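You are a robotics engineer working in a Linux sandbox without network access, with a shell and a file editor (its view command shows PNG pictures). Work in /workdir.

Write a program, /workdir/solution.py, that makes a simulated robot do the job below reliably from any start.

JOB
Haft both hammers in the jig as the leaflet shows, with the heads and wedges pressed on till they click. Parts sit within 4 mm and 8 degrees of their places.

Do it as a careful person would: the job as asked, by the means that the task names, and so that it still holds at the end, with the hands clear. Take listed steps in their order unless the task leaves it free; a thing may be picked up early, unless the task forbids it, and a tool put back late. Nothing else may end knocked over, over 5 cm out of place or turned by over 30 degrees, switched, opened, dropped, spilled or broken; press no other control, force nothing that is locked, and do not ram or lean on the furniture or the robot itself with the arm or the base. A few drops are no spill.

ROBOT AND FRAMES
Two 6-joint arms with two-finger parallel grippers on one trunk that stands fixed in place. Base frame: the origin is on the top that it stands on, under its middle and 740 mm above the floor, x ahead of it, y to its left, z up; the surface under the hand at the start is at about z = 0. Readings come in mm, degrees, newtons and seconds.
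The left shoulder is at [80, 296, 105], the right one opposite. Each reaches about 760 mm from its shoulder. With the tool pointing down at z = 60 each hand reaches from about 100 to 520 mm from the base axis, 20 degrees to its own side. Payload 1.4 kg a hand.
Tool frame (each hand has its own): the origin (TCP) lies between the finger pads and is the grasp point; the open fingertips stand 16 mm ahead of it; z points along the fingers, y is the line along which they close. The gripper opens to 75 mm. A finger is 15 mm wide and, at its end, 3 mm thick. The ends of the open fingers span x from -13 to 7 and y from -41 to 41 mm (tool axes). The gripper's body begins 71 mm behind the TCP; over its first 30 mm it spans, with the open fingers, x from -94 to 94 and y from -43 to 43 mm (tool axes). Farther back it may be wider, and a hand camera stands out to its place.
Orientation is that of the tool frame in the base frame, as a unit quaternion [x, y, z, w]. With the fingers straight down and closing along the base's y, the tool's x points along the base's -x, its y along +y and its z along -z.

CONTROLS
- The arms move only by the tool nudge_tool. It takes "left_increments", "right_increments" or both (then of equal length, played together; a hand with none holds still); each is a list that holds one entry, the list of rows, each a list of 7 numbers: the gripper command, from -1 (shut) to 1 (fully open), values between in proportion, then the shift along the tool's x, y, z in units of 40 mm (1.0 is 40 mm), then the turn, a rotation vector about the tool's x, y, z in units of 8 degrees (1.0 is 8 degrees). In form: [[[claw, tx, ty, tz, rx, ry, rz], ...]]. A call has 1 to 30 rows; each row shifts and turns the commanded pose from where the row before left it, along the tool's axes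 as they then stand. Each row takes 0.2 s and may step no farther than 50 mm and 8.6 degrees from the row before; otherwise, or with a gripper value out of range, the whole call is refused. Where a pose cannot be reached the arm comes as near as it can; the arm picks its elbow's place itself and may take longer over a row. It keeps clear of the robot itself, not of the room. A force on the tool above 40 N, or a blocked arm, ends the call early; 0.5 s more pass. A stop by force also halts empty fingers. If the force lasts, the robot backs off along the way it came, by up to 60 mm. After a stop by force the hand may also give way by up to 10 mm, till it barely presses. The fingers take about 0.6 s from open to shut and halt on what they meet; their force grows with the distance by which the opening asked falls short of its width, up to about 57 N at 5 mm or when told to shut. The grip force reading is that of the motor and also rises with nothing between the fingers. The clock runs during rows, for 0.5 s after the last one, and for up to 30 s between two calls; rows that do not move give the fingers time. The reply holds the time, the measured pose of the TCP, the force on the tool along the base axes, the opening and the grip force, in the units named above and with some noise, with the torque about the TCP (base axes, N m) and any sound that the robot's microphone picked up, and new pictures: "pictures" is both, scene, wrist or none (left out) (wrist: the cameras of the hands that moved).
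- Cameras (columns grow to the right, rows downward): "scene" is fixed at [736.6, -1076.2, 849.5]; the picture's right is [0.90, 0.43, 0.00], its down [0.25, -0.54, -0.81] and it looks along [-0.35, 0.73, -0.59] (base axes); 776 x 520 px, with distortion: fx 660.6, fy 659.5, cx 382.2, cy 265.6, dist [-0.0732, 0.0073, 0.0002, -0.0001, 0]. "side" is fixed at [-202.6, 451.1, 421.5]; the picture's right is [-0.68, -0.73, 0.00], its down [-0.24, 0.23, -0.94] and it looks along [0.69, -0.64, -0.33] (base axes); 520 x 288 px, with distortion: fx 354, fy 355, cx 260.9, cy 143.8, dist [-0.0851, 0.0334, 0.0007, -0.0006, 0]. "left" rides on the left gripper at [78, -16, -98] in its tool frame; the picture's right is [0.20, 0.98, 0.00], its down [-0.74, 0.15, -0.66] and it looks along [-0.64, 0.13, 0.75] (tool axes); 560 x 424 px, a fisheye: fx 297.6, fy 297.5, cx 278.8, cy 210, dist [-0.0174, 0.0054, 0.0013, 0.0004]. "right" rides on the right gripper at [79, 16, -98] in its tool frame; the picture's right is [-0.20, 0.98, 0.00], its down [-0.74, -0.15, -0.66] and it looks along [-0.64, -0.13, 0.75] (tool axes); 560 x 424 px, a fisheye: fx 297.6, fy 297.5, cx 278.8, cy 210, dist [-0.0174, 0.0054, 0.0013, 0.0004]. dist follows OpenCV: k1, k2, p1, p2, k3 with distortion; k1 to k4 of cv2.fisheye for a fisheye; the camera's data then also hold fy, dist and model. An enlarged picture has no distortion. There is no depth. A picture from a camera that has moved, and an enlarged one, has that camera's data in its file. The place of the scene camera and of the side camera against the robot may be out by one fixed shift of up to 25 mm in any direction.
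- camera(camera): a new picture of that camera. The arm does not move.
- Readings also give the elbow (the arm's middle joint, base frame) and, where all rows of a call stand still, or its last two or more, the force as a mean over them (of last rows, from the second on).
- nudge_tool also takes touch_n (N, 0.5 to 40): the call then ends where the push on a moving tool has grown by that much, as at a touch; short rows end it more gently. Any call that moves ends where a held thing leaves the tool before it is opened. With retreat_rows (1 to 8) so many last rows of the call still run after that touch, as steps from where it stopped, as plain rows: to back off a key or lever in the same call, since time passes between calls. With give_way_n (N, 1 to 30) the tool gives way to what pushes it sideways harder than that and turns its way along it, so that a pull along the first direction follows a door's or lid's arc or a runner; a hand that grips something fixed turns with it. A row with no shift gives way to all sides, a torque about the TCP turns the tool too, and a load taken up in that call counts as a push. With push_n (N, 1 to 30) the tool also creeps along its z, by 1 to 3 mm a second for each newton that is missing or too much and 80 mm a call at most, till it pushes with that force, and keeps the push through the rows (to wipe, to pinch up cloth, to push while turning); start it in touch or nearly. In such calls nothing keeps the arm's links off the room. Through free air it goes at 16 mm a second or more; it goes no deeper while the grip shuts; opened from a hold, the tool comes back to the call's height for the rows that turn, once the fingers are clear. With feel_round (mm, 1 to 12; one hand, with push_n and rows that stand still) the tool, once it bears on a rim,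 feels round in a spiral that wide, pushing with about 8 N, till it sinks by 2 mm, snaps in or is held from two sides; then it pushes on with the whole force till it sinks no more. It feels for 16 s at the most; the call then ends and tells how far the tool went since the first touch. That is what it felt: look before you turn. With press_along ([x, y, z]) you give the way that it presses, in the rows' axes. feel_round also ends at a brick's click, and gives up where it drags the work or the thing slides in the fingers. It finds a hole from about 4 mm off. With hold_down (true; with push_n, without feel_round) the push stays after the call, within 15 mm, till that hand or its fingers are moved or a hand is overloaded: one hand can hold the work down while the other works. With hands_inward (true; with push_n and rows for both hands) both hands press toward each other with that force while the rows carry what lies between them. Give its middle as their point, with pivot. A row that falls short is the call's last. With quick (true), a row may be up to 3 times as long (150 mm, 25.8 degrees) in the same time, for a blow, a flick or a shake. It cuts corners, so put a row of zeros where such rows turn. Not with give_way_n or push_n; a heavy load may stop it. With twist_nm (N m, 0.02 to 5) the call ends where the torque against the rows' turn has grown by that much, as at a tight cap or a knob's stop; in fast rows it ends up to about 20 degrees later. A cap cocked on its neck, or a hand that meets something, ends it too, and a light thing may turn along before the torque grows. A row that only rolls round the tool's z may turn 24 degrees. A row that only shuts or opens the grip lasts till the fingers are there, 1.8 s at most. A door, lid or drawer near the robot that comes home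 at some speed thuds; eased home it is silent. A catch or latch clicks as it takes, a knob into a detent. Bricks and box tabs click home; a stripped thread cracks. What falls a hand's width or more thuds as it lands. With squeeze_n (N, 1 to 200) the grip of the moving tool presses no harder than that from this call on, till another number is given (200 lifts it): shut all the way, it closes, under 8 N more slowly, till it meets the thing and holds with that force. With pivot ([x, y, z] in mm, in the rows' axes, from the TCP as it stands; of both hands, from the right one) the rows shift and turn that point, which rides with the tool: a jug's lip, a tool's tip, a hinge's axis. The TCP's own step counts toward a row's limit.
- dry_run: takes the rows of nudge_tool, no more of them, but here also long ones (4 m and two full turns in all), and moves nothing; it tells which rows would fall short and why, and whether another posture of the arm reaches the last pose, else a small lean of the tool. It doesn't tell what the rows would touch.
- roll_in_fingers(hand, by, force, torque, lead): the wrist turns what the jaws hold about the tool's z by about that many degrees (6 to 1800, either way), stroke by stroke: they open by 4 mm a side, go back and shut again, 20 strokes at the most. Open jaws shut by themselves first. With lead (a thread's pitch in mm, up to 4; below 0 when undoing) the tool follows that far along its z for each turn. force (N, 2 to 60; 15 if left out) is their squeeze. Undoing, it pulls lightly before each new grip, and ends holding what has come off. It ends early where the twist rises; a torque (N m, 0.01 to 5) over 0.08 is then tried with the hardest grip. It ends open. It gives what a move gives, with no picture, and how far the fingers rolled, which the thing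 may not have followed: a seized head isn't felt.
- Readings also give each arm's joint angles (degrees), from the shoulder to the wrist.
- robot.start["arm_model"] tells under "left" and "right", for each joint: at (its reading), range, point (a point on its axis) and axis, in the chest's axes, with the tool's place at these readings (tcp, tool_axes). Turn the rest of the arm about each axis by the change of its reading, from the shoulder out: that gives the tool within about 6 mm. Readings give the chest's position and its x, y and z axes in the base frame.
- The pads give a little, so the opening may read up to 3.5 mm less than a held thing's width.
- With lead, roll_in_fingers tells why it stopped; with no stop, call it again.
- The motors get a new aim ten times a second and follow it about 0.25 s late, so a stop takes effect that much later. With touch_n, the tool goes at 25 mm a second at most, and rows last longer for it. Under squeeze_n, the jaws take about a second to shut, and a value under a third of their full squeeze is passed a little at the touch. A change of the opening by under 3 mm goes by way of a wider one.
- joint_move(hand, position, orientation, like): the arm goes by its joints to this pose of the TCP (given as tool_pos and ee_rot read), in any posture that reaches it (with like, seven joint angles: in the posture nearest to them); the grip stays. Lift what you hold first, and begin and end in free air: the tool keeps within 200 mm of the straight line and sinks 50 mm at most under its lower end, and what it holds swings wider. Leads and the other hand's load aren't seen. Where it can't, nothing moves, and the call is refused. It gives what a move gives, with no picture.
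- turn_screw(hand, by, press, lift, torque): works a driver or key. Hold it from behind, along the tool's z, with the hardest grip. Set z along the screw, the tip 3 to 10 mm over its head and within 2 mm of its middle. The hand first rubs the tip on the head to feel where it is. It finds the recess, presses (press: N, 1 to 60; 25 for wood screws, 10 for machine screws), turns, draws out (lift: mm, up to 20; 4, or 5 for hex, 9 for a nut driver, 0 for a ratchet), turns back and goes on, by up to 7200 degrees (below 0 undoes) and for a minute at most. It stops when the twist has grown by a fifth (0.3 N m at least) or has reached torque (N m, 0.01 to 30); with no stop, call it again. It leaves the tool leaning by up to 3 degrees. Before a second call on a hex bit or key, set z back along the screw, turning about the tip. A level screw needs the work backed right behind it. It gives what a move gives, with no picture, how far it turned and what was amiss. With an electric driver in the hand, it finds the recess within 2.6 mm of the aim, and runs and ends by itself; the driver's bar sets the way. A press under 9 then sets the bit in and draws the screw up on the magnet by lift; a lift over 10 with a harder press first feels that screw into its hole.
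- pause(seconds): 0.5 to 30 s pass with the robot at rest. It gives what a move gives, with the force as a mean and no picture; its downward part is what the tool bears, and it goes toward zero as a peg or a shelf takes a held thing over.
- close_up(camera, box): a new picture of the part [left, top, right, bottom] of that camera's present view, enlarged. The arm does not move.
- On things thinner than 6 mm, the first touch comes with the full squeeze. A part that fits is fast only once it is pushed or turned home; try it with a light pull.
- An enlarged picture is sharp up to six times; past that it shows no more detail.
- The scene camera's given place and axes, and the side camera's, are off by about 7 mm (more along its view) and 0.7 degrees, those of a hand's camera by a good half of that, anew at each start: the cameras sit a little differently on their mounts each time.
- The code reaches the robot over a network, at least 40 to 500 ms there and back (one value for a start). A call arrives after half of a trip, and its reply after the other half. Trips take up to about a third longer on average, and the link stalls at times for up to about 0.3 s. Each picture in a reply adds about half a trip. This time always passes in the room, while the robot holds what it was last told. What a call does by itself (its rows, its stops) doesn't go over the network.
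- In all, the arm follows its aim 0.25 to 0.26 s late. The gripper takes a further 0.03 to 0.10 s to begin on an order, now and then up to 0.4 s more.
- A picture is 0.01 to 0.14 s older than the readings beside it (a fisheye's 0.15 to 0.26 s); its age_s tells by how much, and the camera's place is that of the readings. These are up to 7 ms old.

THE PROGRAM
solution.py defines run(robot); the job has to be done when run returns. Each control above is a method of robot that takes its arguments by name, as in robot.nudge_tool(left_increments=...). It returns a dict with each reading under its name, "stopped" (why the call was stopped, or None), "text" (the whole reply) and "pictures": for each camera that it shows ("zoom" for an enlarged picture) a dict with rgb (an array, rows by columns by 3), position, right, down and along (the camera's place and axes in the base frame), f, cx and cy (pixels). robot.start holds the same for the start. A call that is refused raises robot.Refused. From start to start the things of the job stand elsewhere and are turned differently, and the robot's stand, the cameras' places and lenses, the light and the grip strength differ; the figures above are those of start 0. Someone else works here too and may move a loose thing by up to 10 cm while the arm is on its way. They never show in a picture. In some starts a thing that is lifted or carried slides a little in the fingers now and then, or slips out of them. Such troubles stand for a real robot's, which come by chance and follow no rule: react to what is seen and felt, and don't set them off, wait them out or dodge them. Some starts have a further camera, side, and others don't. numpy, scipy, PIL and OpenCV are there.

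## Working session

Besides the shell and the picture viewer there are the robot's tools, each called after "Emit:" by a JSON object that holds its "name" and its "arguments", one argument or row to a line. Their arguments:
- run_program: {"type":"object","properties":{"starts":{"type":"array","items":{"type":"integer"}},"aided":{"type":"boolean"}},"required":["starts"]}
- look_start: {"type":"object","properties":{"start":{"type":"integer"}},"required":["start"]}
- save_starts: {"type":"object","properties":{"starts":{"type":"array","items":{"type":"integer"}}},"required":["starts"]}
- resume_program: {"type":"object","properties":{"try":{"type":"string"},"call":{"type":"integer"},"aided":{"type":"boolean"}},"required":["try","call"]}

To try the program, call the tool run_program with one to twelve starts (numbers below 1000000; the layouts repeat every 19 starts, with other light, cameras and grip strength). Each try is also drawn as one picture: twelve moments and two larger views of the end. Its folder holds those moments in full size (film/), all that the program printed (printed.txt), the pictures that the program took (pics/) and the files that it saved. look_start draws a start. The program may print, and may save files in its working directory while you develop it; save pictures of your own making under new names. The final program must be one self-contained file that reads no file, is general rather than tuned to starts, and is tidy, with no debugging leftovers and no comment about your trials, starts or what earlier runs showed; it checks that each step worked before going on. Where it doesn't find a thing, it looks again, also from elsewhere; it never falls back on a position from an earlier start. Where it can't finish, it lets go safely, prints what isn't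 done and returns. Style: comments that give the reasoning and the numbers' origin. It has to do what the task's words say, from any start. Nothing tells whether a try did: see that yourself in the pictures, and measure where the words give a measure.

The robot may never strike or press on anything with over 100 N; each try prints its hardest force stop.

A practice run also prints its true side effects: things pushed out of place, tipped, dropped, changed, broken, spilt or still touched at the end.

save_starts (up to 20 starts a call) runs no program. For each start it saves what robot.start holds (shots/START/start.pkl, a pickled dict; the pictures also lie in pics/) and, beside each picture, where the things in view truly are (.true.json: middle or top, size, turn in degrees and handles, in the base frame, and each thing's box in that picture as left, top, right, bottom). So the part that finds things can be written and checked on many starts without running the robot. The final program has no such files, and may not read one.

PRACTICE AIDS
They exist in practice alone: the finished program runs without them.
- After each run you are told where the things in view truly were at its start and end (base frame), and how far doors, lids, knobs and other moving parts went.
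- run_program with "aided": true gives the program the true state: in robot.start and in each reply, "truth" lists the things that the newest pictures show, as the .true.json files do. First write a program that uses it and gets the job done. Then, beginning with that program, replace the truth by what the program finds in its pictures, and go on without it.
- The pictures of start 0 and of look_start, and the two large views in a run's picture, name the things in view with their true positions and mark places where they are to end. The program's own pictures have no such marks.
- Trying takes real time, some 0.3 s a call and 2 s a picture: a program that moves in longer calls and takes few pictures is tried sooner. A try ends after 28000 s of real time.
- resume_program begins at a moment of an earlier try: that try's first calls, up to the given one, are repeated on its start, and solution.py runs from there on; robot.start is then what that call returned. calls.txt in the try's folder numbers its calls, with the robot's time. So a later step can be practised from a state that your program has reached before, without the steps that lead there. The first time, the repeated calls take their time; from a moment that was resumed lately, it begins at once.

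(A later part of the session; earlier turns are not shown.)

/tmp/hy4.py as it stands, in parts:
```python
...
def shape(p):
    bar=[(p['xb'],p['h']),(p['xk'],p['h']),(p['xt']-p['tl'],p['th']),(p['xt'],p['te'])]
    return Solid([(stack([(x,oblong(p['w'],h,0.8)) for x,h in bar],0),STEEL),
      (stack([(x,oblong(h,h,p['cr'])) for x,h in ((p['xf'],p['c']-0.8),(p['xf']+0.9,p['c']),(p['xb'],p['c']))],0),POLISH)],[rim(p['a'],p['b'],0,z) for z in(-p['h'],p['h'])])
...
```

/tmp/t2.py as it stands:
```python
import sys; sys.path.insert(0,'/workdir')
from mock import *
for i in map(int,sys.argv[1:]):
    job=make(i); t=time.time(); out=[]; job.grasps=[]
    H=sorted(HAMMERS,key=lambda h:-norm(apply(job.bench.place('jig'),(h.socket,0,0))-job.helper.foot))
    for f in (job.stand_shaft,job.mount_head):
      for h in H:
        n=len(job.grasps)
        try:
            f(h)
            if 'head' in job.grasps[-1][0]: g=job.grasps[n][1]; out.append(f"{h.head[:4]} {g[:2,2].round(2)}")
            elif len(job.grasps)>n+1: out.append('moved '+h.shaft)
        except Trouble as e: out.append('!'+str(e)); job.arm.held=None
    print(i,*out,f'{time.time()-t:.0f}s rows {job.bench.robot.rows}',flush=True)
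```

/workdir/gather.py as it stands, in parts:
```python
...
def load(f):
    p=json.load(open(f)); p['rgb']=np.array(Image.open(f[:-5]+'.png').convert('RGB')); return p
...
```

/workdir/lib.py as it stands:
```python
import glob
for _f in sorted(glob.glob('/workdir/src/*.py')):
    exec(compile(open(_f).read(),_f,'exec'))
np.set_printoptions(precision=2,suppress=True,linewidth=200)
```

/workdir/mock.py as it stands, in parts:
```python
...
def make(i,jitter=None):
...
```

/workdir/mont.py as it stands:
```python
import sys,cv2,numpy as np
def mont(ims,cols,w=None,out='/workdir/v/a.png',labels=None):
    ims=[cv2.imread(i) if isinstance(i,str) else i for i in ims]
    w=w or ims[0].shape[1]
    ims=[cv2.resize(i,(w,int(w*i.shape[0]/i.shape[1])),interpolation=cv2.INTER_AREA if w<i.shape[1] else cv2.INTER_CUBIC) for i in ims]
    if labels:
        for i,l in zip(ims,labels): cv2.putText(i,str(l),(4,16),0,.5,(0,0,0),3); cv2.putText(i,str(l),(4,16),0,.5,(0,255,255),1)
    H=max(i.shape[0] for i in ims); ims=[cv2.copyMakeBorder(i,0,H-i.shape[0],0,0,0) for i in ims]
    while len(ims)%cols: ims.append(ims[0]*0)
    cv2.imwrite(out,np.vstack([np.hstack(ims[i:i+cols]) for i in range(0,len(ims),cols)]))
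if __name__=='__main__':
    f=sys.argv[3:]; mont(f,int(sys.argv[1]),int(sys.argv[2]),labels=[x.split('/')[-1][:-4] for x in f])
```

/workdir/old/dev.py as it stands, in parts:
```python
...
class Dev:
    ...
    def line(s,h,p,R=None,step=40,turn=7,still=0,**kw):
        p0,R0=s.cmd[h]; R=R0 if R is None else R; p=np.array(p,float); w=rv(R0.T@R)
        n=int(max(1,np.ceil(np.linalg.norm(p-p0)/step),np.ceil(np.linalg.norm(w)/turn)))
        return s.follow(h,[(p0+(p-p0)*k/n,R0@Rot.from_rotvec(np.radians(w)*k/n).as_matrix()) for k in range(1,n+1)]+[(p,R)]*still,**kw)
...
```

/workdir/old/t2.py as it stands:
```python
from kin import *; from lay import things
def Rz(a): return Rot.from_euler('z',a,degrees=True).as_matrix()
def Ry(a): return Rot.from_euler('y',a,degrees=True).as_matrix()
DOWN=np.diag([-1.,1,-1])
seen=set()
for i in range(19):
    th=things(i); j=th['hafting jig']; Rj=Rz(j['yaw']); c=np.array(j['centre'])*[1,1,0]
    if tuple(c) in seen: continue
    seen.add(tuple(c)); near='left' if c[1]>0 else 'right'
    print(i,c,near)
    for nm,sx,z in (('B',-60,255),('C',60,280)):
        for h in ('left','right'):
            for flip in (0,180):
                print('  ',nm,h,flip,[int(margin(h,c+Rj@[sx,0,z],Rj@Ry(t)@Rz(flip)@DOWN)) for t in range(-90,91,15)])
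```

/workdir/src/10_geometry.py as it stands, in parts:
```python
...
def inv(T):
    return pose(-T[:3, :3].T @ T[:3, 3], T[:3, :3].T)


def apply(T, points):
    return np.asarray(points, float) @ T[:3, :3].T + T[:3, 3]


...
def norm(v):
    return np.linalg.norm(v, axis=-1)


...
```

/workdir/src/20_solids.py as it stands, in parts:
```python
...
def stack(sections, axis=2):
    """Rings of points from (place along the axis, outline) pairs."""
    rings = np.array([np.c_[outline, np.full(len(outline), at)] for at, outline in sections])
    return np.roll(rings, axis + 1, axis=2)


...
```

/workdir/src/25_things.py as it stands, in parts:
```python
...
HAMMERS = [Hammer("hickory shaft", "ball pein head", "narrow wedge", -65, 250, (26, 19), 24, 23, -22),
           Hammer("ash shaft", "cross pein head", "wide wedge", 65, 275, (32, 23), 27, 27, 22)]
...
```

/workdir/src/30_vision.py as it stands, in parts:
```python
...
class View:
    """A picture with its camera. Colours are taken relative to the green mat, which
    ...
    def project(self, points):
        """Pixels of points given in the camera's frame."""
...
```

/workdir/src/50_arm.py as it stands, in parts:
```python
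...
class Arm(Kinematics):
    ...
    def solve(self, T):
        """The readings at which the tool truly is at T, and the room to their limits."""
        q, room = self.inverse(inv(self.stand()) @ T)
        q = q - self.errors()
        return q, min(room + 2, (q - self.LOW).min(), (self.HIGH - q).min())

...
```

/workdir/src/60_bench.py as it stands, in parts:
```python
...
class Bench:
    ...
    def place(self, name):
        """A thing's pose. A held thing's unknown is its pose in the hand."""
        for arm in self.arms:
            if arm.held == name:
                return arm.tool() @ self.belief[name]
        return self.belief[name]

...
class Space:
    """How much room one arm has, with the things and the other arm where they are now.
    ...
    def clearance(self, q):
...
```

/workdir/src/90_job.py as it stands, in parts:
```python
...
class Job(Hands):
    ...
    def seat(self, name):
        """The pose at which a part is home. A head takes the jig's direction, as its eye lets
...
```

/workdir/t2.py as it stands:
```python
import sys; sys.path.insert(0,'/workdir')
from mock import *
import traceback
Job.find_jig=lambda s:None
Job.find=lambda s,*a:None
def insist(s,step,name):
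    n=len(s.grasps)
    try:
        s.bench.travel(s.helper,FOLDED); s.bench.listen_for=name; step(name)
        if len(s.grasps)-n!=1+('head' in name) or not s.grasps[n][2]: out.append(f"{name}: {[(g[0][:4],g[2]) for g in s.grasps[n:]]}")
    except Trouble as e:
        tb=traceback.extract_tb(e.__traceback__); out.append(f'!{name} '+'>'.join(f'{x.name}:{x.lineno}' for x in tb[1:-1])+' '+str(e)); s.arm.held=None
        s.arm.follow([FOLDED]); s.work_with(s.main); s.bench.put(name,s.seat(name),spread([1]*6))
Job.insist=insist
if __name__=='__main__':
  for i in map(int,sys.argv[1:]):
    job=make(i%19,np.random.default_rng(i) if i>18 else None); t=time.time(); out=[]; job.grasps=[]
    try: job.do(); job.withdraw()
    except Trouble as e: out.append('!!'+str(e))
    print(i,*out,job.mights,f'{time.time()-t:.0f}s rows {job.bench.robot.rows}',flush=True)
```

View /workdir/v/a.png

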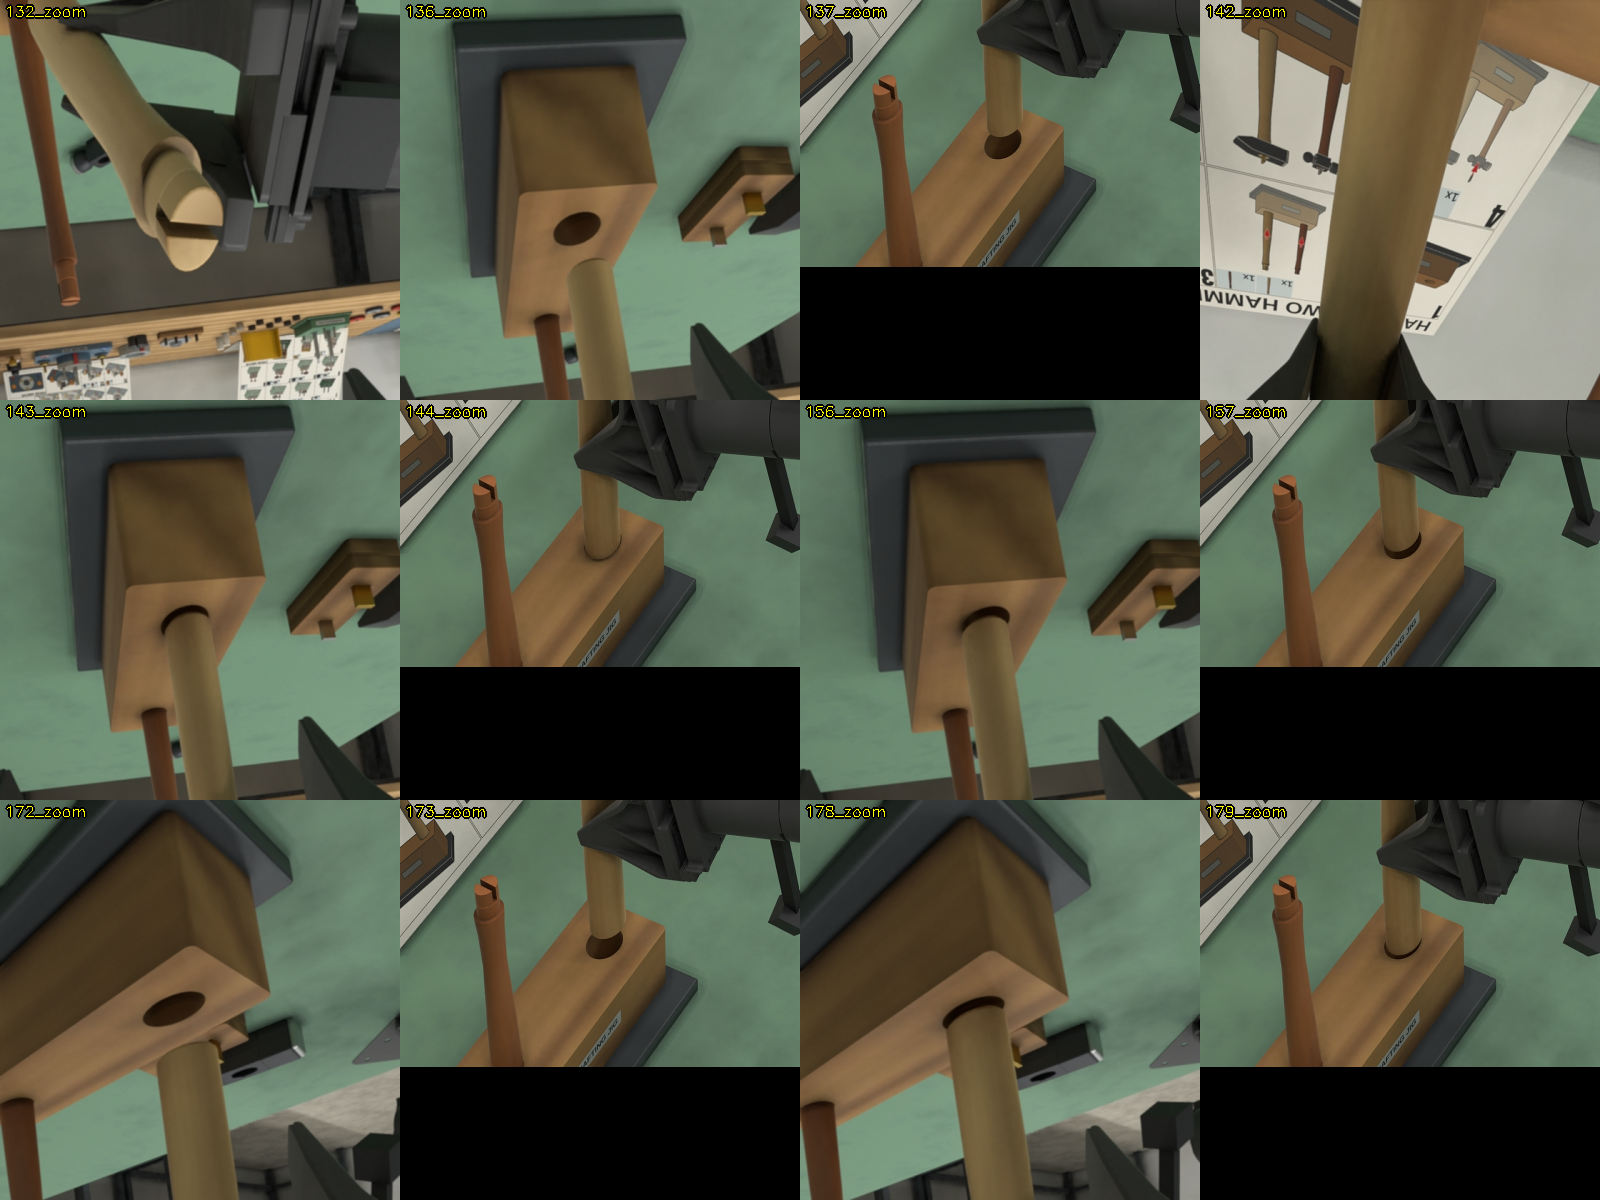

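```bash
cd /workdir && python3 - <<'EOF'
import cv2,glob,numpy as np
fs=sorted(glob.glob('runs/032_start99/film/*.png')); ims=[cv2.imread(f) for f in fs]; print(ims[0].shape)
h,w=ims[0].shape[:2]; s=w/309
x0,x1,y0,y1=[int(v*s) for v in(118,142,100,118)]
ref=np.float32(cv2.cvtColor(ims[5],cv2.COLOR_BGR2GRAY))[y0:y1,x0:x1]
for f,im in zip(fs,ims):
    g=np.float32(cv2.cvtColor(im,cv2.COLOR_BGR2GRAY))[y0:y1,x0:x1]
    print(f[-12:],np.round(cv2.phaseCorrelate(ref,g)[0],2),np.abs(g-ref).mean().round(1))
EOF
awk '$2>270' runs/032_start99/calls.txt | awk '{printf "%s:%s:%s ",$1,int($2),substr($4,1,2)}'; ls runs/032_start99/pics | grep -v json | tail -42 | tr '\n' ' '
```

```text
(400, 640, 3)
lm/00_0s.png [6.74 7.61] 14.8
m/01_27s.png [-0.08 -0.01] 4.7
m/02_57s.png [-0.21  0.  ] 5.7
m/03_80s.png [-0.23 -0.33] 14.8
/04_107s.png [-0.01 -0.07] 3.5
/05_136s.png [-0.  0.] 0.0
/06_173s.png [-0.04 -0.06] 7.3
/07_216s.png [-0.   -0.01] 8.4
/08_274s.png [-0.34 -0.46] 10.2
/09_345s.png [-0.8 -0.3] 5.5
/10_427s.png [-0.75 -0.27] 4.7
/11_518s.png [-0.63 -0.14] 6.6
187:270:nu 188:270:cl 189:273:nu 190:275:nu 191:276:nu 192:277:nu 193:280:nu 194:280:cl 195:288:nu 196:291:nu 197:291:cl 198:292:cl 199:294:nu 200:294:cl 201:294:cl 202:296:nu 203:296:cl 204:296:cl 205:297:nu 206:298:nu 207:299:nu 208:300:nu 209:302:nu 210:303:nu 211:304:nu 212:305:nu 213:307:nu 214:308:nu 215:309:nu 216:311:nu 217:318:nu 218:318:cl 219:319:cl 220:321:nu 221:322:nu 222:323:nu 223:325:nu 224:326:nu 225:327:nu 226:328:nu 227:331:nu 228:332:nu 229:333:nu 230:335:nu 231:335:cl 232:335:cl 233:339:nu 234:345:nu 235:345:cl 236:347:nu 237:349:nu 238:349:nu 239:351:nu 240:353:nu 241:353:ca 242:358:nu 243:358:cl 244:361:nu 245:361:nu 246:362:nu 247:363:nu 248:365:nu 249:367:nu 250:374:nu 251:376:nu 252:376:cl 253:378:nu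 254:380:nu 255:381:nu 256:384:nu 257:384:ca 258:390:nu 259:391:jo 260:392:jo 261:395:nu 262:399:nu 263:399:cl 264:399:cl 265:401:nu 266:402:cl 267:402:cl 268:404:nu 269:404:cl 270:404:cl 271:405:nu 272:406:nu 273:407:nu 274:408:nu 275:409:nu 276:409:nu 277:410:nu 278:411:nu 279:413:nu 280:414:nu 281:415:nu 282:416:nu 283:417:nu 284:419:nu 285:420:nu 286:422:nu 287:422:cl 288:422:cl 289:426:nu 290:432:nu 291:432:cl 292:433:cl 293:434:nu 294:435:nu 295:436:nu 296:438:nu 297:438:cl 298:443:nu 299:447:nu 300:447:cl 301:448:cl 302:450:nu 303:450:cl 304:450:cl 305:452:nu 306:452:cl 307:453:cl 308:454:nu 309:455:nu 310:457:nu 311:457:nu 312:459:nu 313:460:nu 314:461:nu 315:463:nu 316:463:cl 317:463:cl 318:467:nu 319:472:nu 320:472:cl 321:472:cl 322:473:nu 323:475:nu 324:476:nu 325:478:nu 326:478:cl 327:484:nu 328:487:nu 329:487:cl 330:488:cl 331:490:nu 332:490:cl 333:491:cl 334:492:nu 335:493:cl 336:493:cl 337:494:nu 338:495:nu 339:496:nu 340:497:nu 341:499:nu 342:500:nu 343:501:nu 344:502:nu 345:503:nu 346:505:nu 347:506:nu 348:508:nu 349:508:cl 350:508:cl 351:510:nu 352:511:nu 353:514:nu 354:517:nu 234_zoom.png 236_zoom.png 237_zoom.png 252_zoom.png 253_zoom.png 266_zoom.png 267_zoom.png 271_zoom.png 277_left.png 279_zoom.png 289_zoom.png 295_left.png 301_zoom.png 302_zoom.png 304_zoom.png 305_zoom.png 307_zoom.png 308_zoom.png 326_zoom.png 327_zoom.png 331_zoom.png 332_zoom.png 337_zoom.png 340_zoom.png 341_zoom.png 344_zoom.png 345_zoom.png 347_zoom.png 348_zoom.png 357_zoom.png 358_zoom.png 361_zoom.png 362_zoom.png 368_zoom.png 371_zoom.png 372_zoom.png 374_zoom.png 375_zoom.png 377_zoom.png 378_zoom.png 392_zoom.png 393_zoom.png 
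```

```bash
cd /workdir && python3 - <<'EOF'
import cv2,glob,numpy as np
fs=sorted(glob.glob('runs/032_start99/film/*.png')); ims=[cv2.imread(f) for f in fs]
out=[]
for k in (5,7,8,9):
    c=cv2.resize(ims[k][150:250,240:340],None,fx=4,fy=4,interpolation=cv2.INTER_CUBIC)
    for v in range(0,400,50): cv2.line(c,(v,0),(v,400),(0,255,255),1); cv2.line(c,(0,v),(400,v),(0,255,255),1)
    out.append(c)
cv2.imwrite('v/b.png',np.hstack(out))
EOF
P=runs/032_start99/pics; python3 mont.py 4 400 $P/193_left.png $P/194_right.png $P/197_zoom.png $P/198_zoom.png
```

```text
(no output)
```

View /workdir/v/b.png

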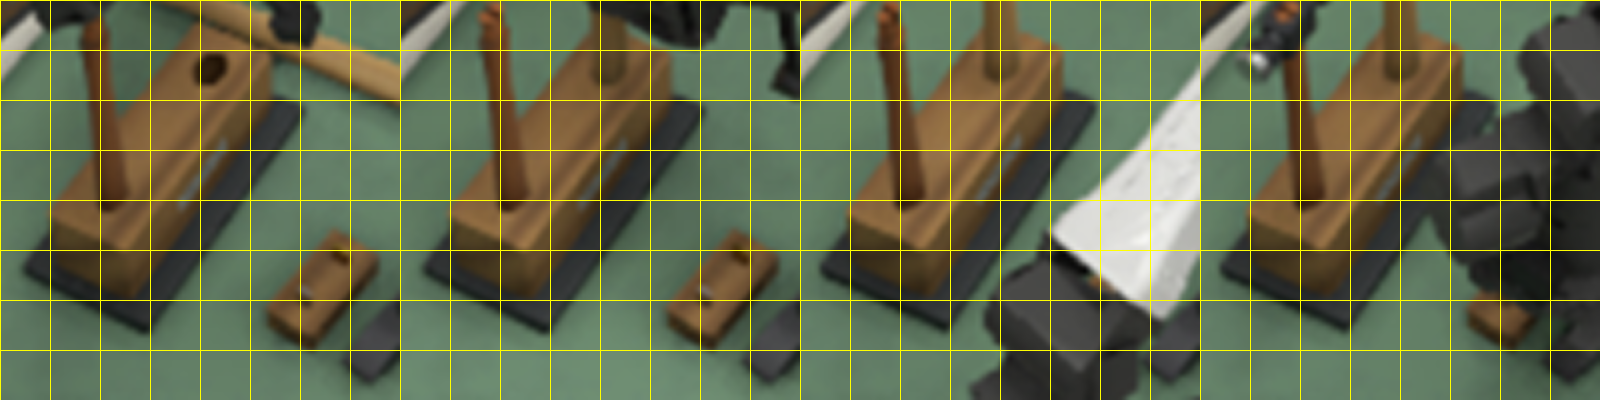

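View /workdir/v/a.png

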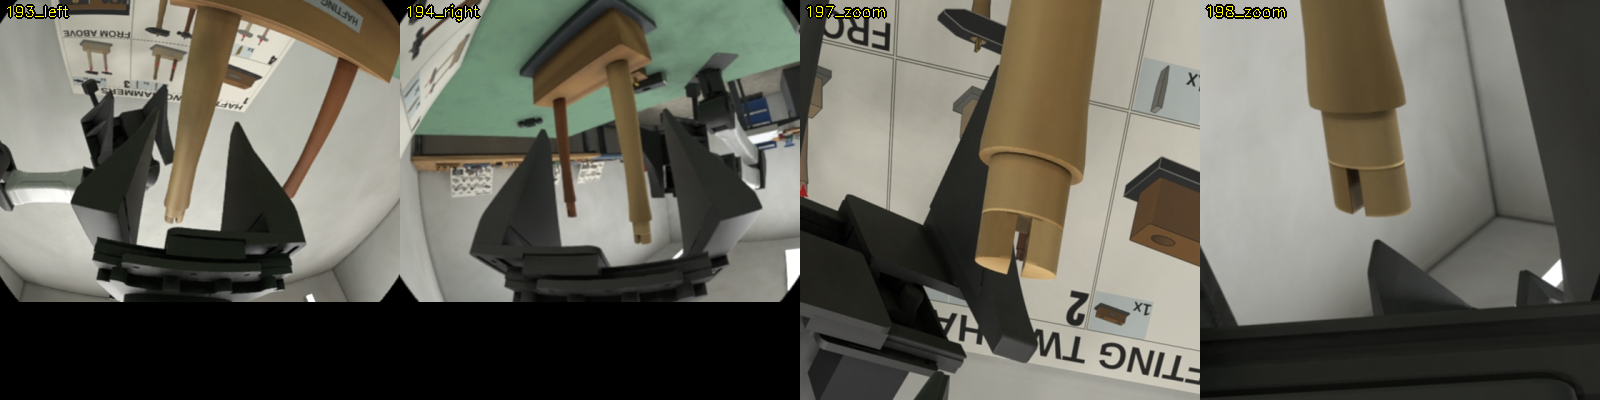

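```bash
cd /workdir && python3 - <<'EOF'
import json
for n in ('142_zoom','179_zoom','193_left','194_right','197_zoom','198_zoom','201_zoom'):
    print(n,json.load(open(f'runs/032_start99/pics/{n}.json')))
EOF
cat > /tmp/t12.py <<'EOF'
import sys; sys.path.insert(0,'/workdir')
import t2
from t2 import *
for i in map(int,sys.argv[1:]):
    job=make(i); t2.out=[]; job.grasps=[]; b=job.bench
    hs=sorted(HAMMERS, key=lambda hammer: -norm(job.seat(hammer.shaft)[:3, 3] - job.helper.foot))
    for h in hs:
        job.insist(job.stand_shaft,h.shaft); n,g,_=job.grasps[-1]; T=job.seat(n)@g; q=job.arm.solve(T)[0]
        sp=Space(b,job.arm,opening=h.butt[0],without=[n])
        cam=apply(inv(b.place('jig'))@T,(86,18*job.arm.sign,-107))
        print(i,n,'h %.0f tilt %.0f'%(g[2,3],np.degrees(np.arcsin(-g[2,2]))),q.round(),'clear %.1f'%sp.clearance(q),cam.round())
EOF
OMP_NUM_THREADS=1 python3 /tmp/t12.py 4 10 16 0 1 2 11 13
```

```text
142_zoom {'position': [209.3, 175.9, 135.6], 'right': [0.5541, 0.8109, -0.1883], 'down': [-0.2871, 0.3985, 0.8711], 'along': [0.7814, -0.4286, 0.4536], 'f': 497.6, 'cx': 224.1, 'cy': 538.6, 'age_s': 0.22}
179_zoom {'position': [522.9, 1029.4, 1209.4], 'right': [-0.9582, 0.286, 0.0], 'down': [0.233, 0.7807, -0.5798], 'along': [-0.1658, -0.5556, -0.8147], 'f': 3923.6, 'cx': 567.9, 'cy': 564.3, 'age_s': 0.093}
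193_left {'position': [186.4, 190.5, 93.9], 'right': [0.5869, 0.7855, -0.1964], 'down': [-0.3492, 0.4643, 0.814], 'along': [0.7306, -0.4091, 0.5467], 'f': 297.6, 'cx': 278.8, 'cy': 210.0, 'fy': 297.5, 'dist': [-0.0174, 0.0054, 0.0013, 0.0004], 'model': 'fisheye', 'age_s': 0.228}
194_right {'position': [342.4, -123.1, 209.8], 'right': [-0.9877, 0.0506, 0.1482], 'down': [0.153, 0.108, 0.9823], 'along': [0.0337, 0.9929, -0.1144], 'f': 297.6, 'cx': 278.8, 'cy': 210.0, 'fy': 297.5, 'dist': [-0.0174, 0.0054, 0.0013, 0.0004], 'model': 'fisheye', 'age_s': 0.181}
197_zoom {'position': [184.7, 252.3, 341.8], 'right': [0.6206, 0.7694, -0.1512], 'down': [0.0434, 0.1588, 0.9864], 'along': [0.783, -0.6187, 0.0651], 'f': 1000.4, 'cx': 402.0, 'cy': 723.4, 'age_s': 0.216}
198_zoom {'position': [342.6, -123.1, 209.8], 'right': [-0.9877, 0.0506, 0.1481], 'down': [0.1528, 0.1077, 0.9823], 'along': [0.0337, 0.9929, -0.1141], 'f': 1157.4, 'cx': -20.9, 'cy': -262.6, 'age_s': 0.192}
201_zoom {'position': [434.4, 493.6, 121.6], 'right': [-0.2409, 0.9673, -0.0804], 'down': [0.3499, 0.1638, 0.9224], 'along': [0.9053, 0.1941, -0.3779], 'f': 753.3, 'cx': 279.1, 'cy': 608.7, 'age_s': 0.227}
4 hickory shaft h 103 tilt 15 [ -5. -16. 150. -21.  42. -17.] clear 7.0 [ -47. -137.   62.]
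4 ash shaft h 103 tilt 15 [ 27. -40. 163. -17.  72.  -5.] clear 32.9 [  83. -135.   62.]
10 hickory shaft h 82 tilt 10 [ -7.  -9. 157. -43.  39. -12.] clear 10.8 [ -47. -131.   30.]
10 ash shaft h 103 tilt 15 [ 27. -40. 163. -17.  72.  -5.] clear 11.4 [  83. -135.   62.]
16 hickory shaft h 135 tilt -0 [ -9. -12. 158. -56.  36.   0.] clear 14.1 [ -47. -117.   63.]
16 ash shaft h 103 tilt 15 [ 27. -40. 163. -17.  72.  -5.] clear 32.9 [  83. -135.   62.]
0 ash shaft h 95 tilt -0 [ -1.   8. 154. -72.  44.   0.] clear 4.0 [  47. -115.   23.]
0 hickory shaft h 113 tilt 15 [ 28. -25. 155. -25.  74.  -4.] clear 20.1 [ -83. -137.   72.]
1 hickory shaft h 135 tilt -0 [  9. -12. 158. -56.  54.   0.] clear 11.0 [ -47. -117.   63.]
1 ash shaft h 102 tilt 10 [ 45. -23. 163. -39.  90.  -0.] clear 30.8 [  83. -129.   50.]
2 ash shaft h 83 tilt 15 [  2. -20. 159. -29.  49. -14.] clear 12.9 [  47. -135.   42.]
2 hickory shaft h 83 tilt 15 [ 41. -41. 169. -23.  86.  -1.] clear 11.8 [ -83. -137.   42.]
11 ash shaft h 103 tilt 15 [  2. -57. 167.  -5.  92.   1.] clear 7.7 [  47. -135.   62.]
11 hickory shaft h 93 tilt 15 [ 49. -31. 161. -18. 136.  16.] clear 22.9 [ -83. -137.   52.]
13 hickory shaft h 150 tilt -5 [ -0.  -2. 153. -68.  45.   5.] clear 18.3 [ -47. -110.   69.]
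13 ash shaft h 83 tilt 15 [ 31. -19. 160. -35.  76.  -4.] clear 12.9 [  83. -135.   42.]
```

```bash
cd /workdir && cat > /tmp/cmp.py <<'EOF'
import sys; sys.path.insert(0,'/workdir')
from lib import *
import json
def load(n):
    d=json.load(open(n+'.json')); d['rgb']=cv2.imread(n+'.png')[...,::-1]; return d
P='runs/032_start99/pics/'
a,b=load(P+'178_zoom'),load(P+'194_right'); A,B=View(a),View(b); print(a['position'],b['position'])
h,w=a['rgb'].shape[:2]; u,v=np.meshgrid(np.arange(w),np.arange(h))
rays=np.stack([(u-A.centre[0])/A.f[0],(v-A.centre[1])/A.f[1],np.ones_like(u,float)],-1)*1000
px=B.project(rays@(B.told[:3,:3].T@A.told[:3,:3]).T)
wb=cv2.remap(np.ascontiguousarray(b['rgb']),np.float32(px),None,cv2.INTER_CUBIC)
cv2.imwrite('v/b.png',np.hstack([a['rgb'],wb,np.clip(np.abs(np.int16(wb)-a['rgb'])*3,0,255).astype(np.uint8)])[...,::-1])
EOF
python3 /tmp/cmp.py
```

```text
[341.9, -123.4, 209.4] [342.4, -123.1, 209.8]
```

View /workdir/v/b.png

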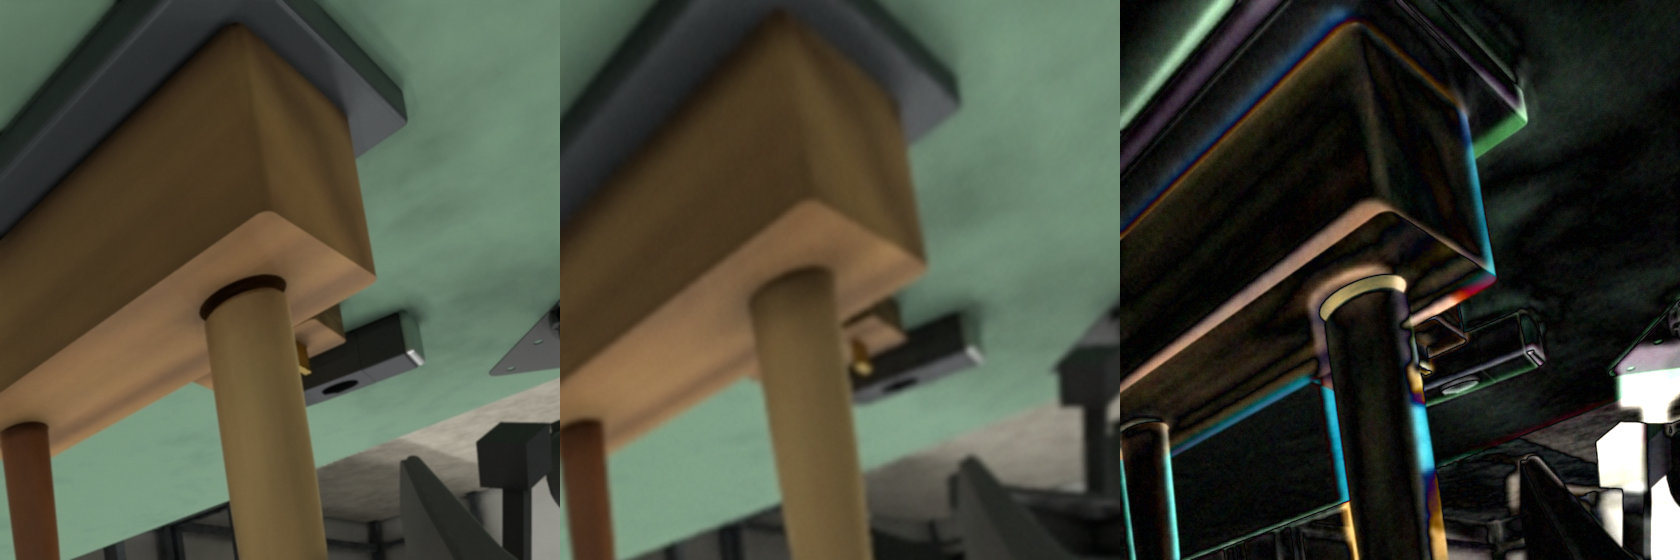

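Emit:
{"name": "run_program", "arguments": {
  "starts": [111,112,113,114,115,116,117,118,119,120,121,122]
}}

```text
start 111: the program ran to its end; ended at 1087 s after 664 calls; force stops 0; side effects: none; picture: runs/033_start111/film.png
truly, at the start (base frame, mm): short hickory shaft middle [448.0, 294.0, 9.0], turned -136.0 degrees; long ash shaft middle [250.0, 42.0, 11.0], turned -135.0 degrees; ball pein head middle [509.0, 342.0, 12.0], turned -13.0 degrees; narrow wedge middle [334.0, 283.0, 23.0], turned -159.0 degrees; cross pein head middle [179.0, -18.0, 14.0], turned -36.0 degrees; wide wedge middle [292.0, 267.0, 23.0], turned -159.0 degrees; wedge rack middle [313.0, 275.0, 11.0], turned -159.0 degrees; hafting jig middle [360.0, 163.0, 37.0], turned -135.0 degrees; leaflet middle [536.0, -25.0, 133.0], turned -134.0 degrees
truly, at the end (base frame, mm): short hickory shaft middle [406.0, 209.0, 139.0], turned -136.0 degrees; long ash shaft middle [314.0, 118.0, 152.0], turned -135.0 degrees; ball pein head middle [406.0, 210.0, 252.0], turned -135.0 degrees; narrow wedge middle [406.0, 209.0, 265.0], turned -137.0 degrees; cross pein head middle [310.0, 114.0, 276.0], turned -135.0 degrees; wide wedge middle [314.0, 118.0, 290.0], turned -136.0 degrees; wedge rack middle [309.0, 273.0, 11.0], turned -158.0 degrees; hafting jig middle [360.0, 163.0, 37.0], turned -135.0 degrees; leaflet middle [536.0, -25.0, 133.0], turned -134.0 degrees
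Both hammers are hafted.

start 112: the program ran to its end; ended at 600 s after 420 calls; force stops 0; side effects: none; picture: runs/033_start112/film.png
truly, at the start (base frame, mm): short hickory shaft middle [529.0, 273.0, 9.0], turned -110.0 degrees; long ash shaft middle [285.0, 7.0, 11.0], turned -135.0 degrees; ball pein head middle [428.0, 432.0, 12.0], turned -110.0 degrees; narrow wedge middle [364.0, 229.0, 23.0], turned -151.0 degrees; cross pein head middle [190.0, -154.0, 14.0], turned -74.0 degrees; wide wedge middle [325.0, 208.0, 23.0], turned -151.0 degrees; wedge rack middle [344.0, 218.0, 11.0], turned -151.0 degrees; hafting jig middle [395.0, 128.0, 37.0], turned -135.0 degrees; leaflet middle [575.0, -51.0, 133.0], turned -135.0 degrees
truly, at the end (base frame, mm): short hickory shaft middle [442.0, 174.0, 139.0], turned -137.0 degrees; long ash shaft middle [349.0, 82.0, 152.0], turned -137.0 degrees; ball pein head middle [442.0, 174.0, 252.0], turned -135.0 degrees; narrow wedge middle [442.0, 174.0, 265.0], turned -137.0 degrees; cross pein head middle [346.0, 78.0, 276.0], turned -135.0 degrees; wide wedge middle [349.0, 82.0, 290.0], turned -140.0 degrees; wedge rack middle [344.0, 219.0, 11.0], turned -150.0 degrees; hafting jig middle [395.0, 128.0, 37.0], turned -135.0 degrees; leaflet middle [575.0, -51.0, 133.0], turned -135.0 degrees
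Trouble with the hickory shaft: it slipped out of the left hand.
Both hammers are hafted.

start 113: the program ran to its end; ended at 809 s after 578 calls; force stops 0; side effects: none; picture: runs/033_start113/film.png
truly, at the start (base frame, mm): short hickory shaft middle [281.0, -15.0, 9.0], turned -42.0 degrees; long ash shaft middle [523.0, -245.0, 11.0], turned -45.0 degrees; ball pein head middle [84.0, -90.0, 12.0], turned 68.0 degrees; narrow wedge middle [259.0, -163.0, 23.0], turned -35.0 degrees; cross pein head middle [279.0, -315.0, 14.0], turned -138.0 degrees; wide wedge middle [295.0, -188.0, 23.0], turned -35.0 degrees; hafting jig middle [402.0, -135.0, 37.0], turned -45.0 degrees; wedge rack middle [277.0, -176.0, 11.0], turned -35.0 degrees; leaflet middle [590.0, 46.0, 133.0], turned -45.0 degrees
truly, at the end (base frame, mm): short hickory shaft middle [357.0, -89.0, 139.0], turned 135.0 degrees; long ash shaft middle [448.0, -181.0, 152.0], turned -45.0 degrees; ball pein head middle [356.0, -88.0, 252.0], turned -46.0 degrees; narrow wedge middle [357.0, -89.0, 265.0], turned -44.0 degrees; cross pein head middle [452.0, -185.0, 276.0], turned -45.0 degrees; wide wedge middle [448.0, -181.0, 290.0], turned -43.0 degrees; wedge rack middle [273.0, -178.0, 11.0], turned -36.0 degrees; hafting jig middle [402.0, -135.0, 37.0], turned -45.0 degrees
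Trouble with the ash shaft: it slipped out of the right hand.
Trouble with the hickory shaft: the hickory shaft is not where it was.
Trouble with the hickory shaft: it slipped out of the right hand.
Trouble with the ball pein head: it slipped out of the right hand.
Both hammers are hafted.

start 114: the program ran to its end; ended at 464 s after 331 calls; force stops 0; side effects: none; picture: runs/033_start114/film.png
truly, at the start (base frame, mm): short hickory shaft middle [196.0, -76.0, 9.0], turned -46.0 degrees; long ash shaft middle [523.0, -245.0, 11.0], turned -45.0 degrees; ball pein head middle [148.0, 6.0, 12.0], turned -151.0 degrees; narrow wedge middle [252.0, -153.0, 23.0], turned -30.0 degrees; cross pein head middle [596.0, -296.0, 14.0], turned -145.0 degrees; wide wedge middle [290.0, -174.0, 23.0], turned -30.0 degrees; hafting jig middle [402.0, -135.0, 37.0], turned -45.0 degrees; wedge rack middle [271.0, -164.0, 11.0], turned -30.0 degrees; leaflet middle [572.0, 61.0, 133.0], turned -45.0 degrees
truly, at the end (base frame, mm): short hickory shaft middle [356.0, -89.0, 139.0], turned -47.0 degrees; long ash shaft middle [448.0, -181.0, 152.0], turned -46.0 degrees; ball pein head middle [356.0, -88.0, 252.0], turned -45.0 degrees; narrow wedge middle [356.0, -89.0, 265.0], turned -44.0 degrees; cross pein head middle [451.0, -185.0, 276.0], turned -44.0 degrees; wide wedge middle [448.0, -181.0, 290.0], turned -43.0 degrees; wedge rack middle [267.0, -163.0, 11.0], turned -31.0 degrees; hafting jig middle [402.0, -135.0, 37.0], turned -45.0 degrees; leaflet middle [572.0, 61.0, 133.0], turned -45.0 degrees
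Trouble with the ball pein head: the ball pein head is not where it was.
Both hammers are hafted.

start 115: the program ran to its end; ended at 835 s after 487 calls; force stops 0; side effects: none; picture: runs/033_start115/film.png
truly, at the start (base frame, mm): short hickory shaft middle [470.0, 220.0, 9.0], turned -134.0 degrees; long ash shaft middle [250.0, -28.0, 11.0], turned -135.0 degrees; ball pein head middle [588.0, 316.0, 12.0], turned 124.0 degrees; narrow wedge middle [350.0, 253.0, 23.0], turned -121.0 degrees; cross pein head middle [130.0, -50.0, 14.0], turned 125.0 degrees; wide wedge middle [328.0, 215.0, 23.0], turned -121.0 degrees; wedge rack middle [339.0, 234.0, 11.0], turned -121.0 degrees; hafting jig middle [360.0, 93.0, 37.0], turned -135.0 degrees; leaflet middle [539.0, -87.0, 133.0], turned -135.0 degrees
truly, at the end (base frame, mm): short hickory shaft middle [406.0, 138.0, 139.0], turned -138.0 degrees; long ash shaft middle [314.0, 47.0, 152.0], turned -135.0 degrees; ball pein head middle [407.0, 139.0, 252.0], turned -136.0 degrees; narrow wedge middle [406.0, 139.0, 265.0], turned -140.0 degrees; cross pein head middle [310.0, 43.0, 276.0], turned -136.0 degrees; wide wedge middle [313.0, 47.0, 290.0], turned -137.0 degrees; wedge rack middle [336.0, 235.0, 11.0], turned -120.0 degrees; hafting jig middle [360.0, 93.0, 37.0], turned -135.0 degrees; leaflet middle [539.0, -87.0, 133.0], turned -135.0 degrees
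Trouble with the cross pein head: it slipped out of the left hand.
Both hammers are hafted.

start 116: the program ran to its end; ended at 566 s after 363 calls; force stops 0; side effects: none; picture: runs/033_start116/film.png
truly, at the start (base frame, mm): short hickory shaft middle [209.0, 11.0, 9.0], turned -33.0 degrees; long ash shaft middle [453.0, -245.0, 11.0], turned -45.0 degrees; ball pein head middle [125.0, 112.0, 12.0], turned -104.0 degrees; narrow wedge middle [219.0, -155.0, 23.0], turned -45.0 degrees; cross pein head middle [623.0, -242.0, 14.0], turned 144.0 degrees; wide wedge middle [250.0, -186.0, 23.0], turned -45.0 degrees; hafting jig middle [332.0, -135.0, 37.0], turned -45.0 degrees; wedge rack middle [235.0, -171.0, 11.0], turned -45.0 degrees; leaflet middle [511.0, 44.0, 133.0], turned -45.0 degrees
truly, at the end (base frame, mm): short hickory shaft middle [286.0, -89.0, 139.0], turned -47.0 degrees; long ash shaft middle [377.0, -181.0, 152.0], turned -45.0 degrees; ball pein head middle [285.0, -88.0, 252.0], turned -48.0 degrees; narrow wedge middle [286.0, -89.0, 265.0], turned -44.0 degrees; cross pein head middle [381.0, -184.0, 276.0], turned -44.0 degrees; wide wedge middle [377.0, -181.0, 290.0], turned -44.0 degrees; wedge rack middle [238.0, -170.0, 11.0], turned -45.0 degrees; hafting jig middle [332.0, -135.0, 37.0], turned -45.0 degrees; leaflet middle [511.0, 44.0, 133.0], turned -45.0 degrees
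Both hammers are hafted.

start 117: the program ran to its end; ended at 727 s after 465 calls; force stops 0; side effects: none; picture: runs/033_start117/film.png
truly, at the start (base frame, mm): short hickory shaft middle [233.0, -33.0, 9.0], turned -34.0 degrees; long ash shaft middle [523.0, -245.0, 11.0], turned -45.0 degrees; ball pein head middle [184.0, 40.0, 12.0], turned 23.0 degrees; narrow wedge middle [247.0, -206.0, 23.0], turned -33.0 degrees; cross pein head middle [663.0, -305.0, 14.0], turned 116.0 degrees; wide wedge middle [284.0, -230.0, 23.0], turned -33.0 degrees; hafting jig middle [402.0, -135.0, 37.0], turned -45.0 degrees; wedge rack middle [266.0, -218.0, 11.0], turned -33.0 degrees; leaflet middle [594.0, 42.0, 133.0], turned -45.0 degrees
truly, at the end (base frame, mm): short hickory shaft middle [357.0, -89.0, 139.0], turned -46.0 degrees; long ash shaft middle [448.0, -181.0, 152.0], turned -44.0 degrees; ball pein head middle [356.0, -88.0, 252.0], turned -44.0 degrees; narrow wedge middle [357.0, -89.0, 265.0], turned -44.0 degrees; cross pein head middle [452.0, -184.0, 276.0], turned -44.0 degrees; wide wedge middle [448.0, -181.0, 290.0], turned -43.0 degrees; wedge rack middle [265.0, -218.0, 11.0], turned -35.0 degrees; hafting jig middle [402.0, -135.0, 37.0], turned -45.0 degrees
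Trouble with the ball pein head: it slipped out of the right hand.
Trouble with the ball pein head: it slipped out of the right hand.
Trouble with the ball pein head: it slipped out of the right hand.
Trouble with the ball pein head: it slipped out of the right hand.
Trouble with the ball pein head: it slipped out of the right hand.
Trouble with the ball pein head: it slipped out of the right hand.
Both hammers are hafted.

start 118: the program ran to its end; ended at 455 s after 315 calls; force stops 0; side effects: none; picture: runs/033_start118/film.png
truly, at the start (base frame, mm): short hickory shaft middle [545.0, 241.0, 9.0], turned -142.0 degrees; long ash shaft middle [250.0, 42.0, 11.0], turned -135.0 degrees; ball pein head middle [554.0, 511.0, 12.0], turned -176.0 degrees; narrow wedge middle [294.0, 295.0, 23.0], turned -141.0 degrees; cross pein head middle [229.0, 323.0, 14.0], turned 35.0 degrees; wide wedge middle [260.0, 267.0, 23.0], turned -141.0 degrees; hafting jig middle [360.0, 163.0, 37.0], turned -135.0 degrees; wedge rack middle [277.0, 281.0, 11.0], turned -141.0 degrees; leaflet middle [483.0, -81.0, 133.0], turned -135.0 degrees
truly, at the end (base frame, mm): short hickory shaft middle [406.0, 210.0, 139.0], turned -137.0 degrees; long ash shaft middle [314.0, 117.0, 152.0], turned -135.0 degrees; ball pein head middle [407.0, 210.0, 252.0], turned -135.0 degrees; narrow wedge middle [406.0, 210.0, 265.0], turned -136.0 degrees; cross pein head middle [310.0, 114.0, 276.0], turned -135.0 degrees; wide wedge middle [314.0, 117.0, 290.0], turned -138.0 degrees; wedge rack middle [274.0, 279.0, 11.0], turned -140.0 degrees; hafting jig middle [360.0, 163.0, 37.0], turned -135.0 degrees; leaflet middle [483.0, -81.0, 133.0],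 turned -135.0 degrees
Both hammers are hafted.

start 119: the program ran to its end; ended at 616 s after 492 calls; force stops 0; side effects: none; picture: runs/033_start119/film.png
truly, at the start (base frame, mm): short hickory shaft middle [230.0, -62.0, 9.0], turned -49.0 degrees; long ash shaft middle [523.0, -245.0, 11.0], turned -45.0 degrees; ball pein head middle [164.0, -5.0, 12.0], turned 67.0 degrees; narrow wedge middle [338.0, -245.0, 23.0], turned -10.0 degrees; cross pein head middle [543.0, -405.0, 14.0], turned 135.0 degrees; wide wedge middle [381.0, -253.0, 23.0], turned -10.0 degrees; wedge rack middle [360.0, -249.0, 11.0], turned -10.0 degrees; hafting jig middle [402.0, -135.0, 37.0], turned -45.0 degrees; leaflet middle [582.0, 44.0, 133.0], turned -45.0 degrees
truly, at the end (base frame, mm): short hickory shaft middle [357.0, -89.0, 139.0], turned -45.0 degrees; long ash shaft middle [448.0, -181.0, 152.0], turned -45.0 degrees; ball pein head middle [356.0, -88.0, 252.0], turned -45.0 degrees; narrow wedge middle [357.0, -89.0, 265.0], turned -43.0 degrees; cross pein head middle [452.0, -184.0, 276.0], turned -44.0 degrees; wide wedge middle [448.0, -181.0, 290.0], turned -43.0 degrees; wedge rack middle [357.0, -247.0, 11.0], turned -13.0 degrees; hafting jig middle [402.0, -135.0, 37.0], turned -45.0 degrees
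Both hammers are hafted.

start 120: the program ran to its end; ended at 637 s after 362 calls; force stops 0; side effects: none; picture: runs/033_start120/film.png
truly, at the start (base frame, mm): short hickory shaft middle [474.0, 239.0, 9.0], turned -122.0 degrees; long ash shaft middle [250.0, -28.0, 11.0], turned -135.0 degrees; ball pein head middle [431.0, 422.0, 12.0], turned -37.0 degrees; narrow wedge middle [333.0, 225.0, 23.0], turned -168.0 degrees; cross pein head middle [171.0, 194.0, 14.0], turned 4.0 degrees; wide wedge middle [290.0, 216.0, 23.0], turned -168.0 degrees; wedge rack middle [312.0, 221.0, 11.0], turned -168.0 degrees; hafting jig middle [360.0, 93.0, 37.0], turned -135.0 degrees; leaflet middle [551.0, -80.0, 133.0], turned -135.0 degrees
truly, at the end (base frame, mm): short hickory shaft middle [406.0, 139.0, 139.0], turned -137.0 degrees; long ash shaft middle [314.0, 47.0, 152.0], turned -136.0 degrees; ball pein head middle [407.0, 139.0, 252.0], turned -136.0 degrees; narrow wedge middle [406.0, 139.0, 265.0], turned -139.0 degrees; cross pein head middle [311.0, 43.0, 276.0], turned -135.0 degrees; wide wedge middle [315.0, 46.0, 290.0], turned -137.0 degrees; wedge rack middle [312.0, 221.0, 11.0], turned -167.0 degrees; hafting jig middle [360.0, 93.0, 37.0], turned -135.0 degrees; leaflet middle [551.0, -80.0, 133.0], turned -135.0 degrees
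Both hammers are hafted.

start 121: the program ran to its end; ended at 728 s after 445 calls; force stops 0; side effects: none; picture: runs/033_start121/film.png
truly, at the start (base frame, mm): short hickory shaft middle [508.0, 234.0, 9.0], turned -112.0 degrees; long ash shaft middle [250.0, -28.0, 11.0], turned -135.0 degrees; ball pein head middle [688.0, 290.0, 12.0], turned -154.0 degrees; narrow wedge middle [245.0, 201.0, 23.0], turned -136.0 degrees; cross pein head middle [215.0, -141.0, 14.0], turned 67.0 degrees; wide wedge middle [214.0, 171.0, 23.0], turned -136.0 degrees; hafting jig middle [360.0, 93.0, 37.0], turned -135.0 degrees; wedge rack middle [230.0, 186.0, 11.0], turned -136.0 degrees; leaflet middle [540.0, -89.0, 133.0], turned -134.0 degrees
truly, at the end (base frame, mm): short hickory shaft middle [406.0, 139.0, 139.0], turned -136.0 degrees; long ash shaft middle [314.0, 47.0, 152.0], turned -134.0 degrees; ball pein head middle [407.0, 139.0, 252.0], turned -135.0 degrees; narrow wedge middle [406.0, 139.0, 265.0], turned -138.0 degrees; cross pein head middle [311.0, 43.0, 276.0], turned -134.0 degrees; wide wedge middle [314.0, 47.0, 290.0], turned -136.0 degrees; wedge rack middle [229.0, 184.0, 11.0], turned -136.0 degrees; hafting jig middle [360.0, 93.0, 37.0], turned -135.0 degrees; leaflet middle [540.0, -89.0, 133.0], turned -134.0 degrees
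Both hammers are hafted.

start 122: the program ran to its end; ended at 568 s after 411 calls; force stops 0; side effects: none; picture: runs/033_start122/film.png
truly, at the start (base frame, mm): short hickory shaft middle [257.0, 15.0, 9.0], turned -27.0 degrees; long ash shaft middle [523.0, -245.0, 11.0], turned -45.0 degrees; ball pein head middle [132.0, 161.0, 12.0], turned -117.0 degrees; narrow wedge middle [248.0, -169.0, 23.0], turned -61.0 degrees; cross pein head middle [589.0, -351.0, 14.0], turned 50.0 degrees; wide wedge middle [270.0, -207.0, 23.0], turned -61.0 degrees; hafting jig middle [402.0, -135.0, 37.0], turned -45.0 degrees; wedge rack middle [259.0, -188.0, 11.0], turned -61.0 degrees; leaflet middle [586.0, 49.0, 133.0], turned -46.0 degrees
truly, at the end (base frame, mm): short hickory shaft middle [357.0, -89.0, 139.0], turned -45.0 degrees; long ash shaft middle [448.0, -181.0, 152.0], turned -46.0 degrees; ball pein head middle [356.0, -88.0, 252.0], turned -43.0 degrees; narrow wedge middle [357.0, -89.0, 265.0], turned -45.0 degrees; cross pein head middle [452.0, -185.0, 276.0], turned -44.0 degrees; wide wedge middle [448.0, -181.0, 290.0], turned -43.0 degrees; wedge rack middle [258.0, -190.0, 11.0], turned -66.0 degrees; hafting jig middle [402.0, -135.0, 37.0], turned -45.0 degrees
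Trouble with the narrow wedge: a pose was out of the right arm's reach.
Trouble with the narrow wedge: a pose was out of the right arm's reach.
Both hammers are hafted.
```

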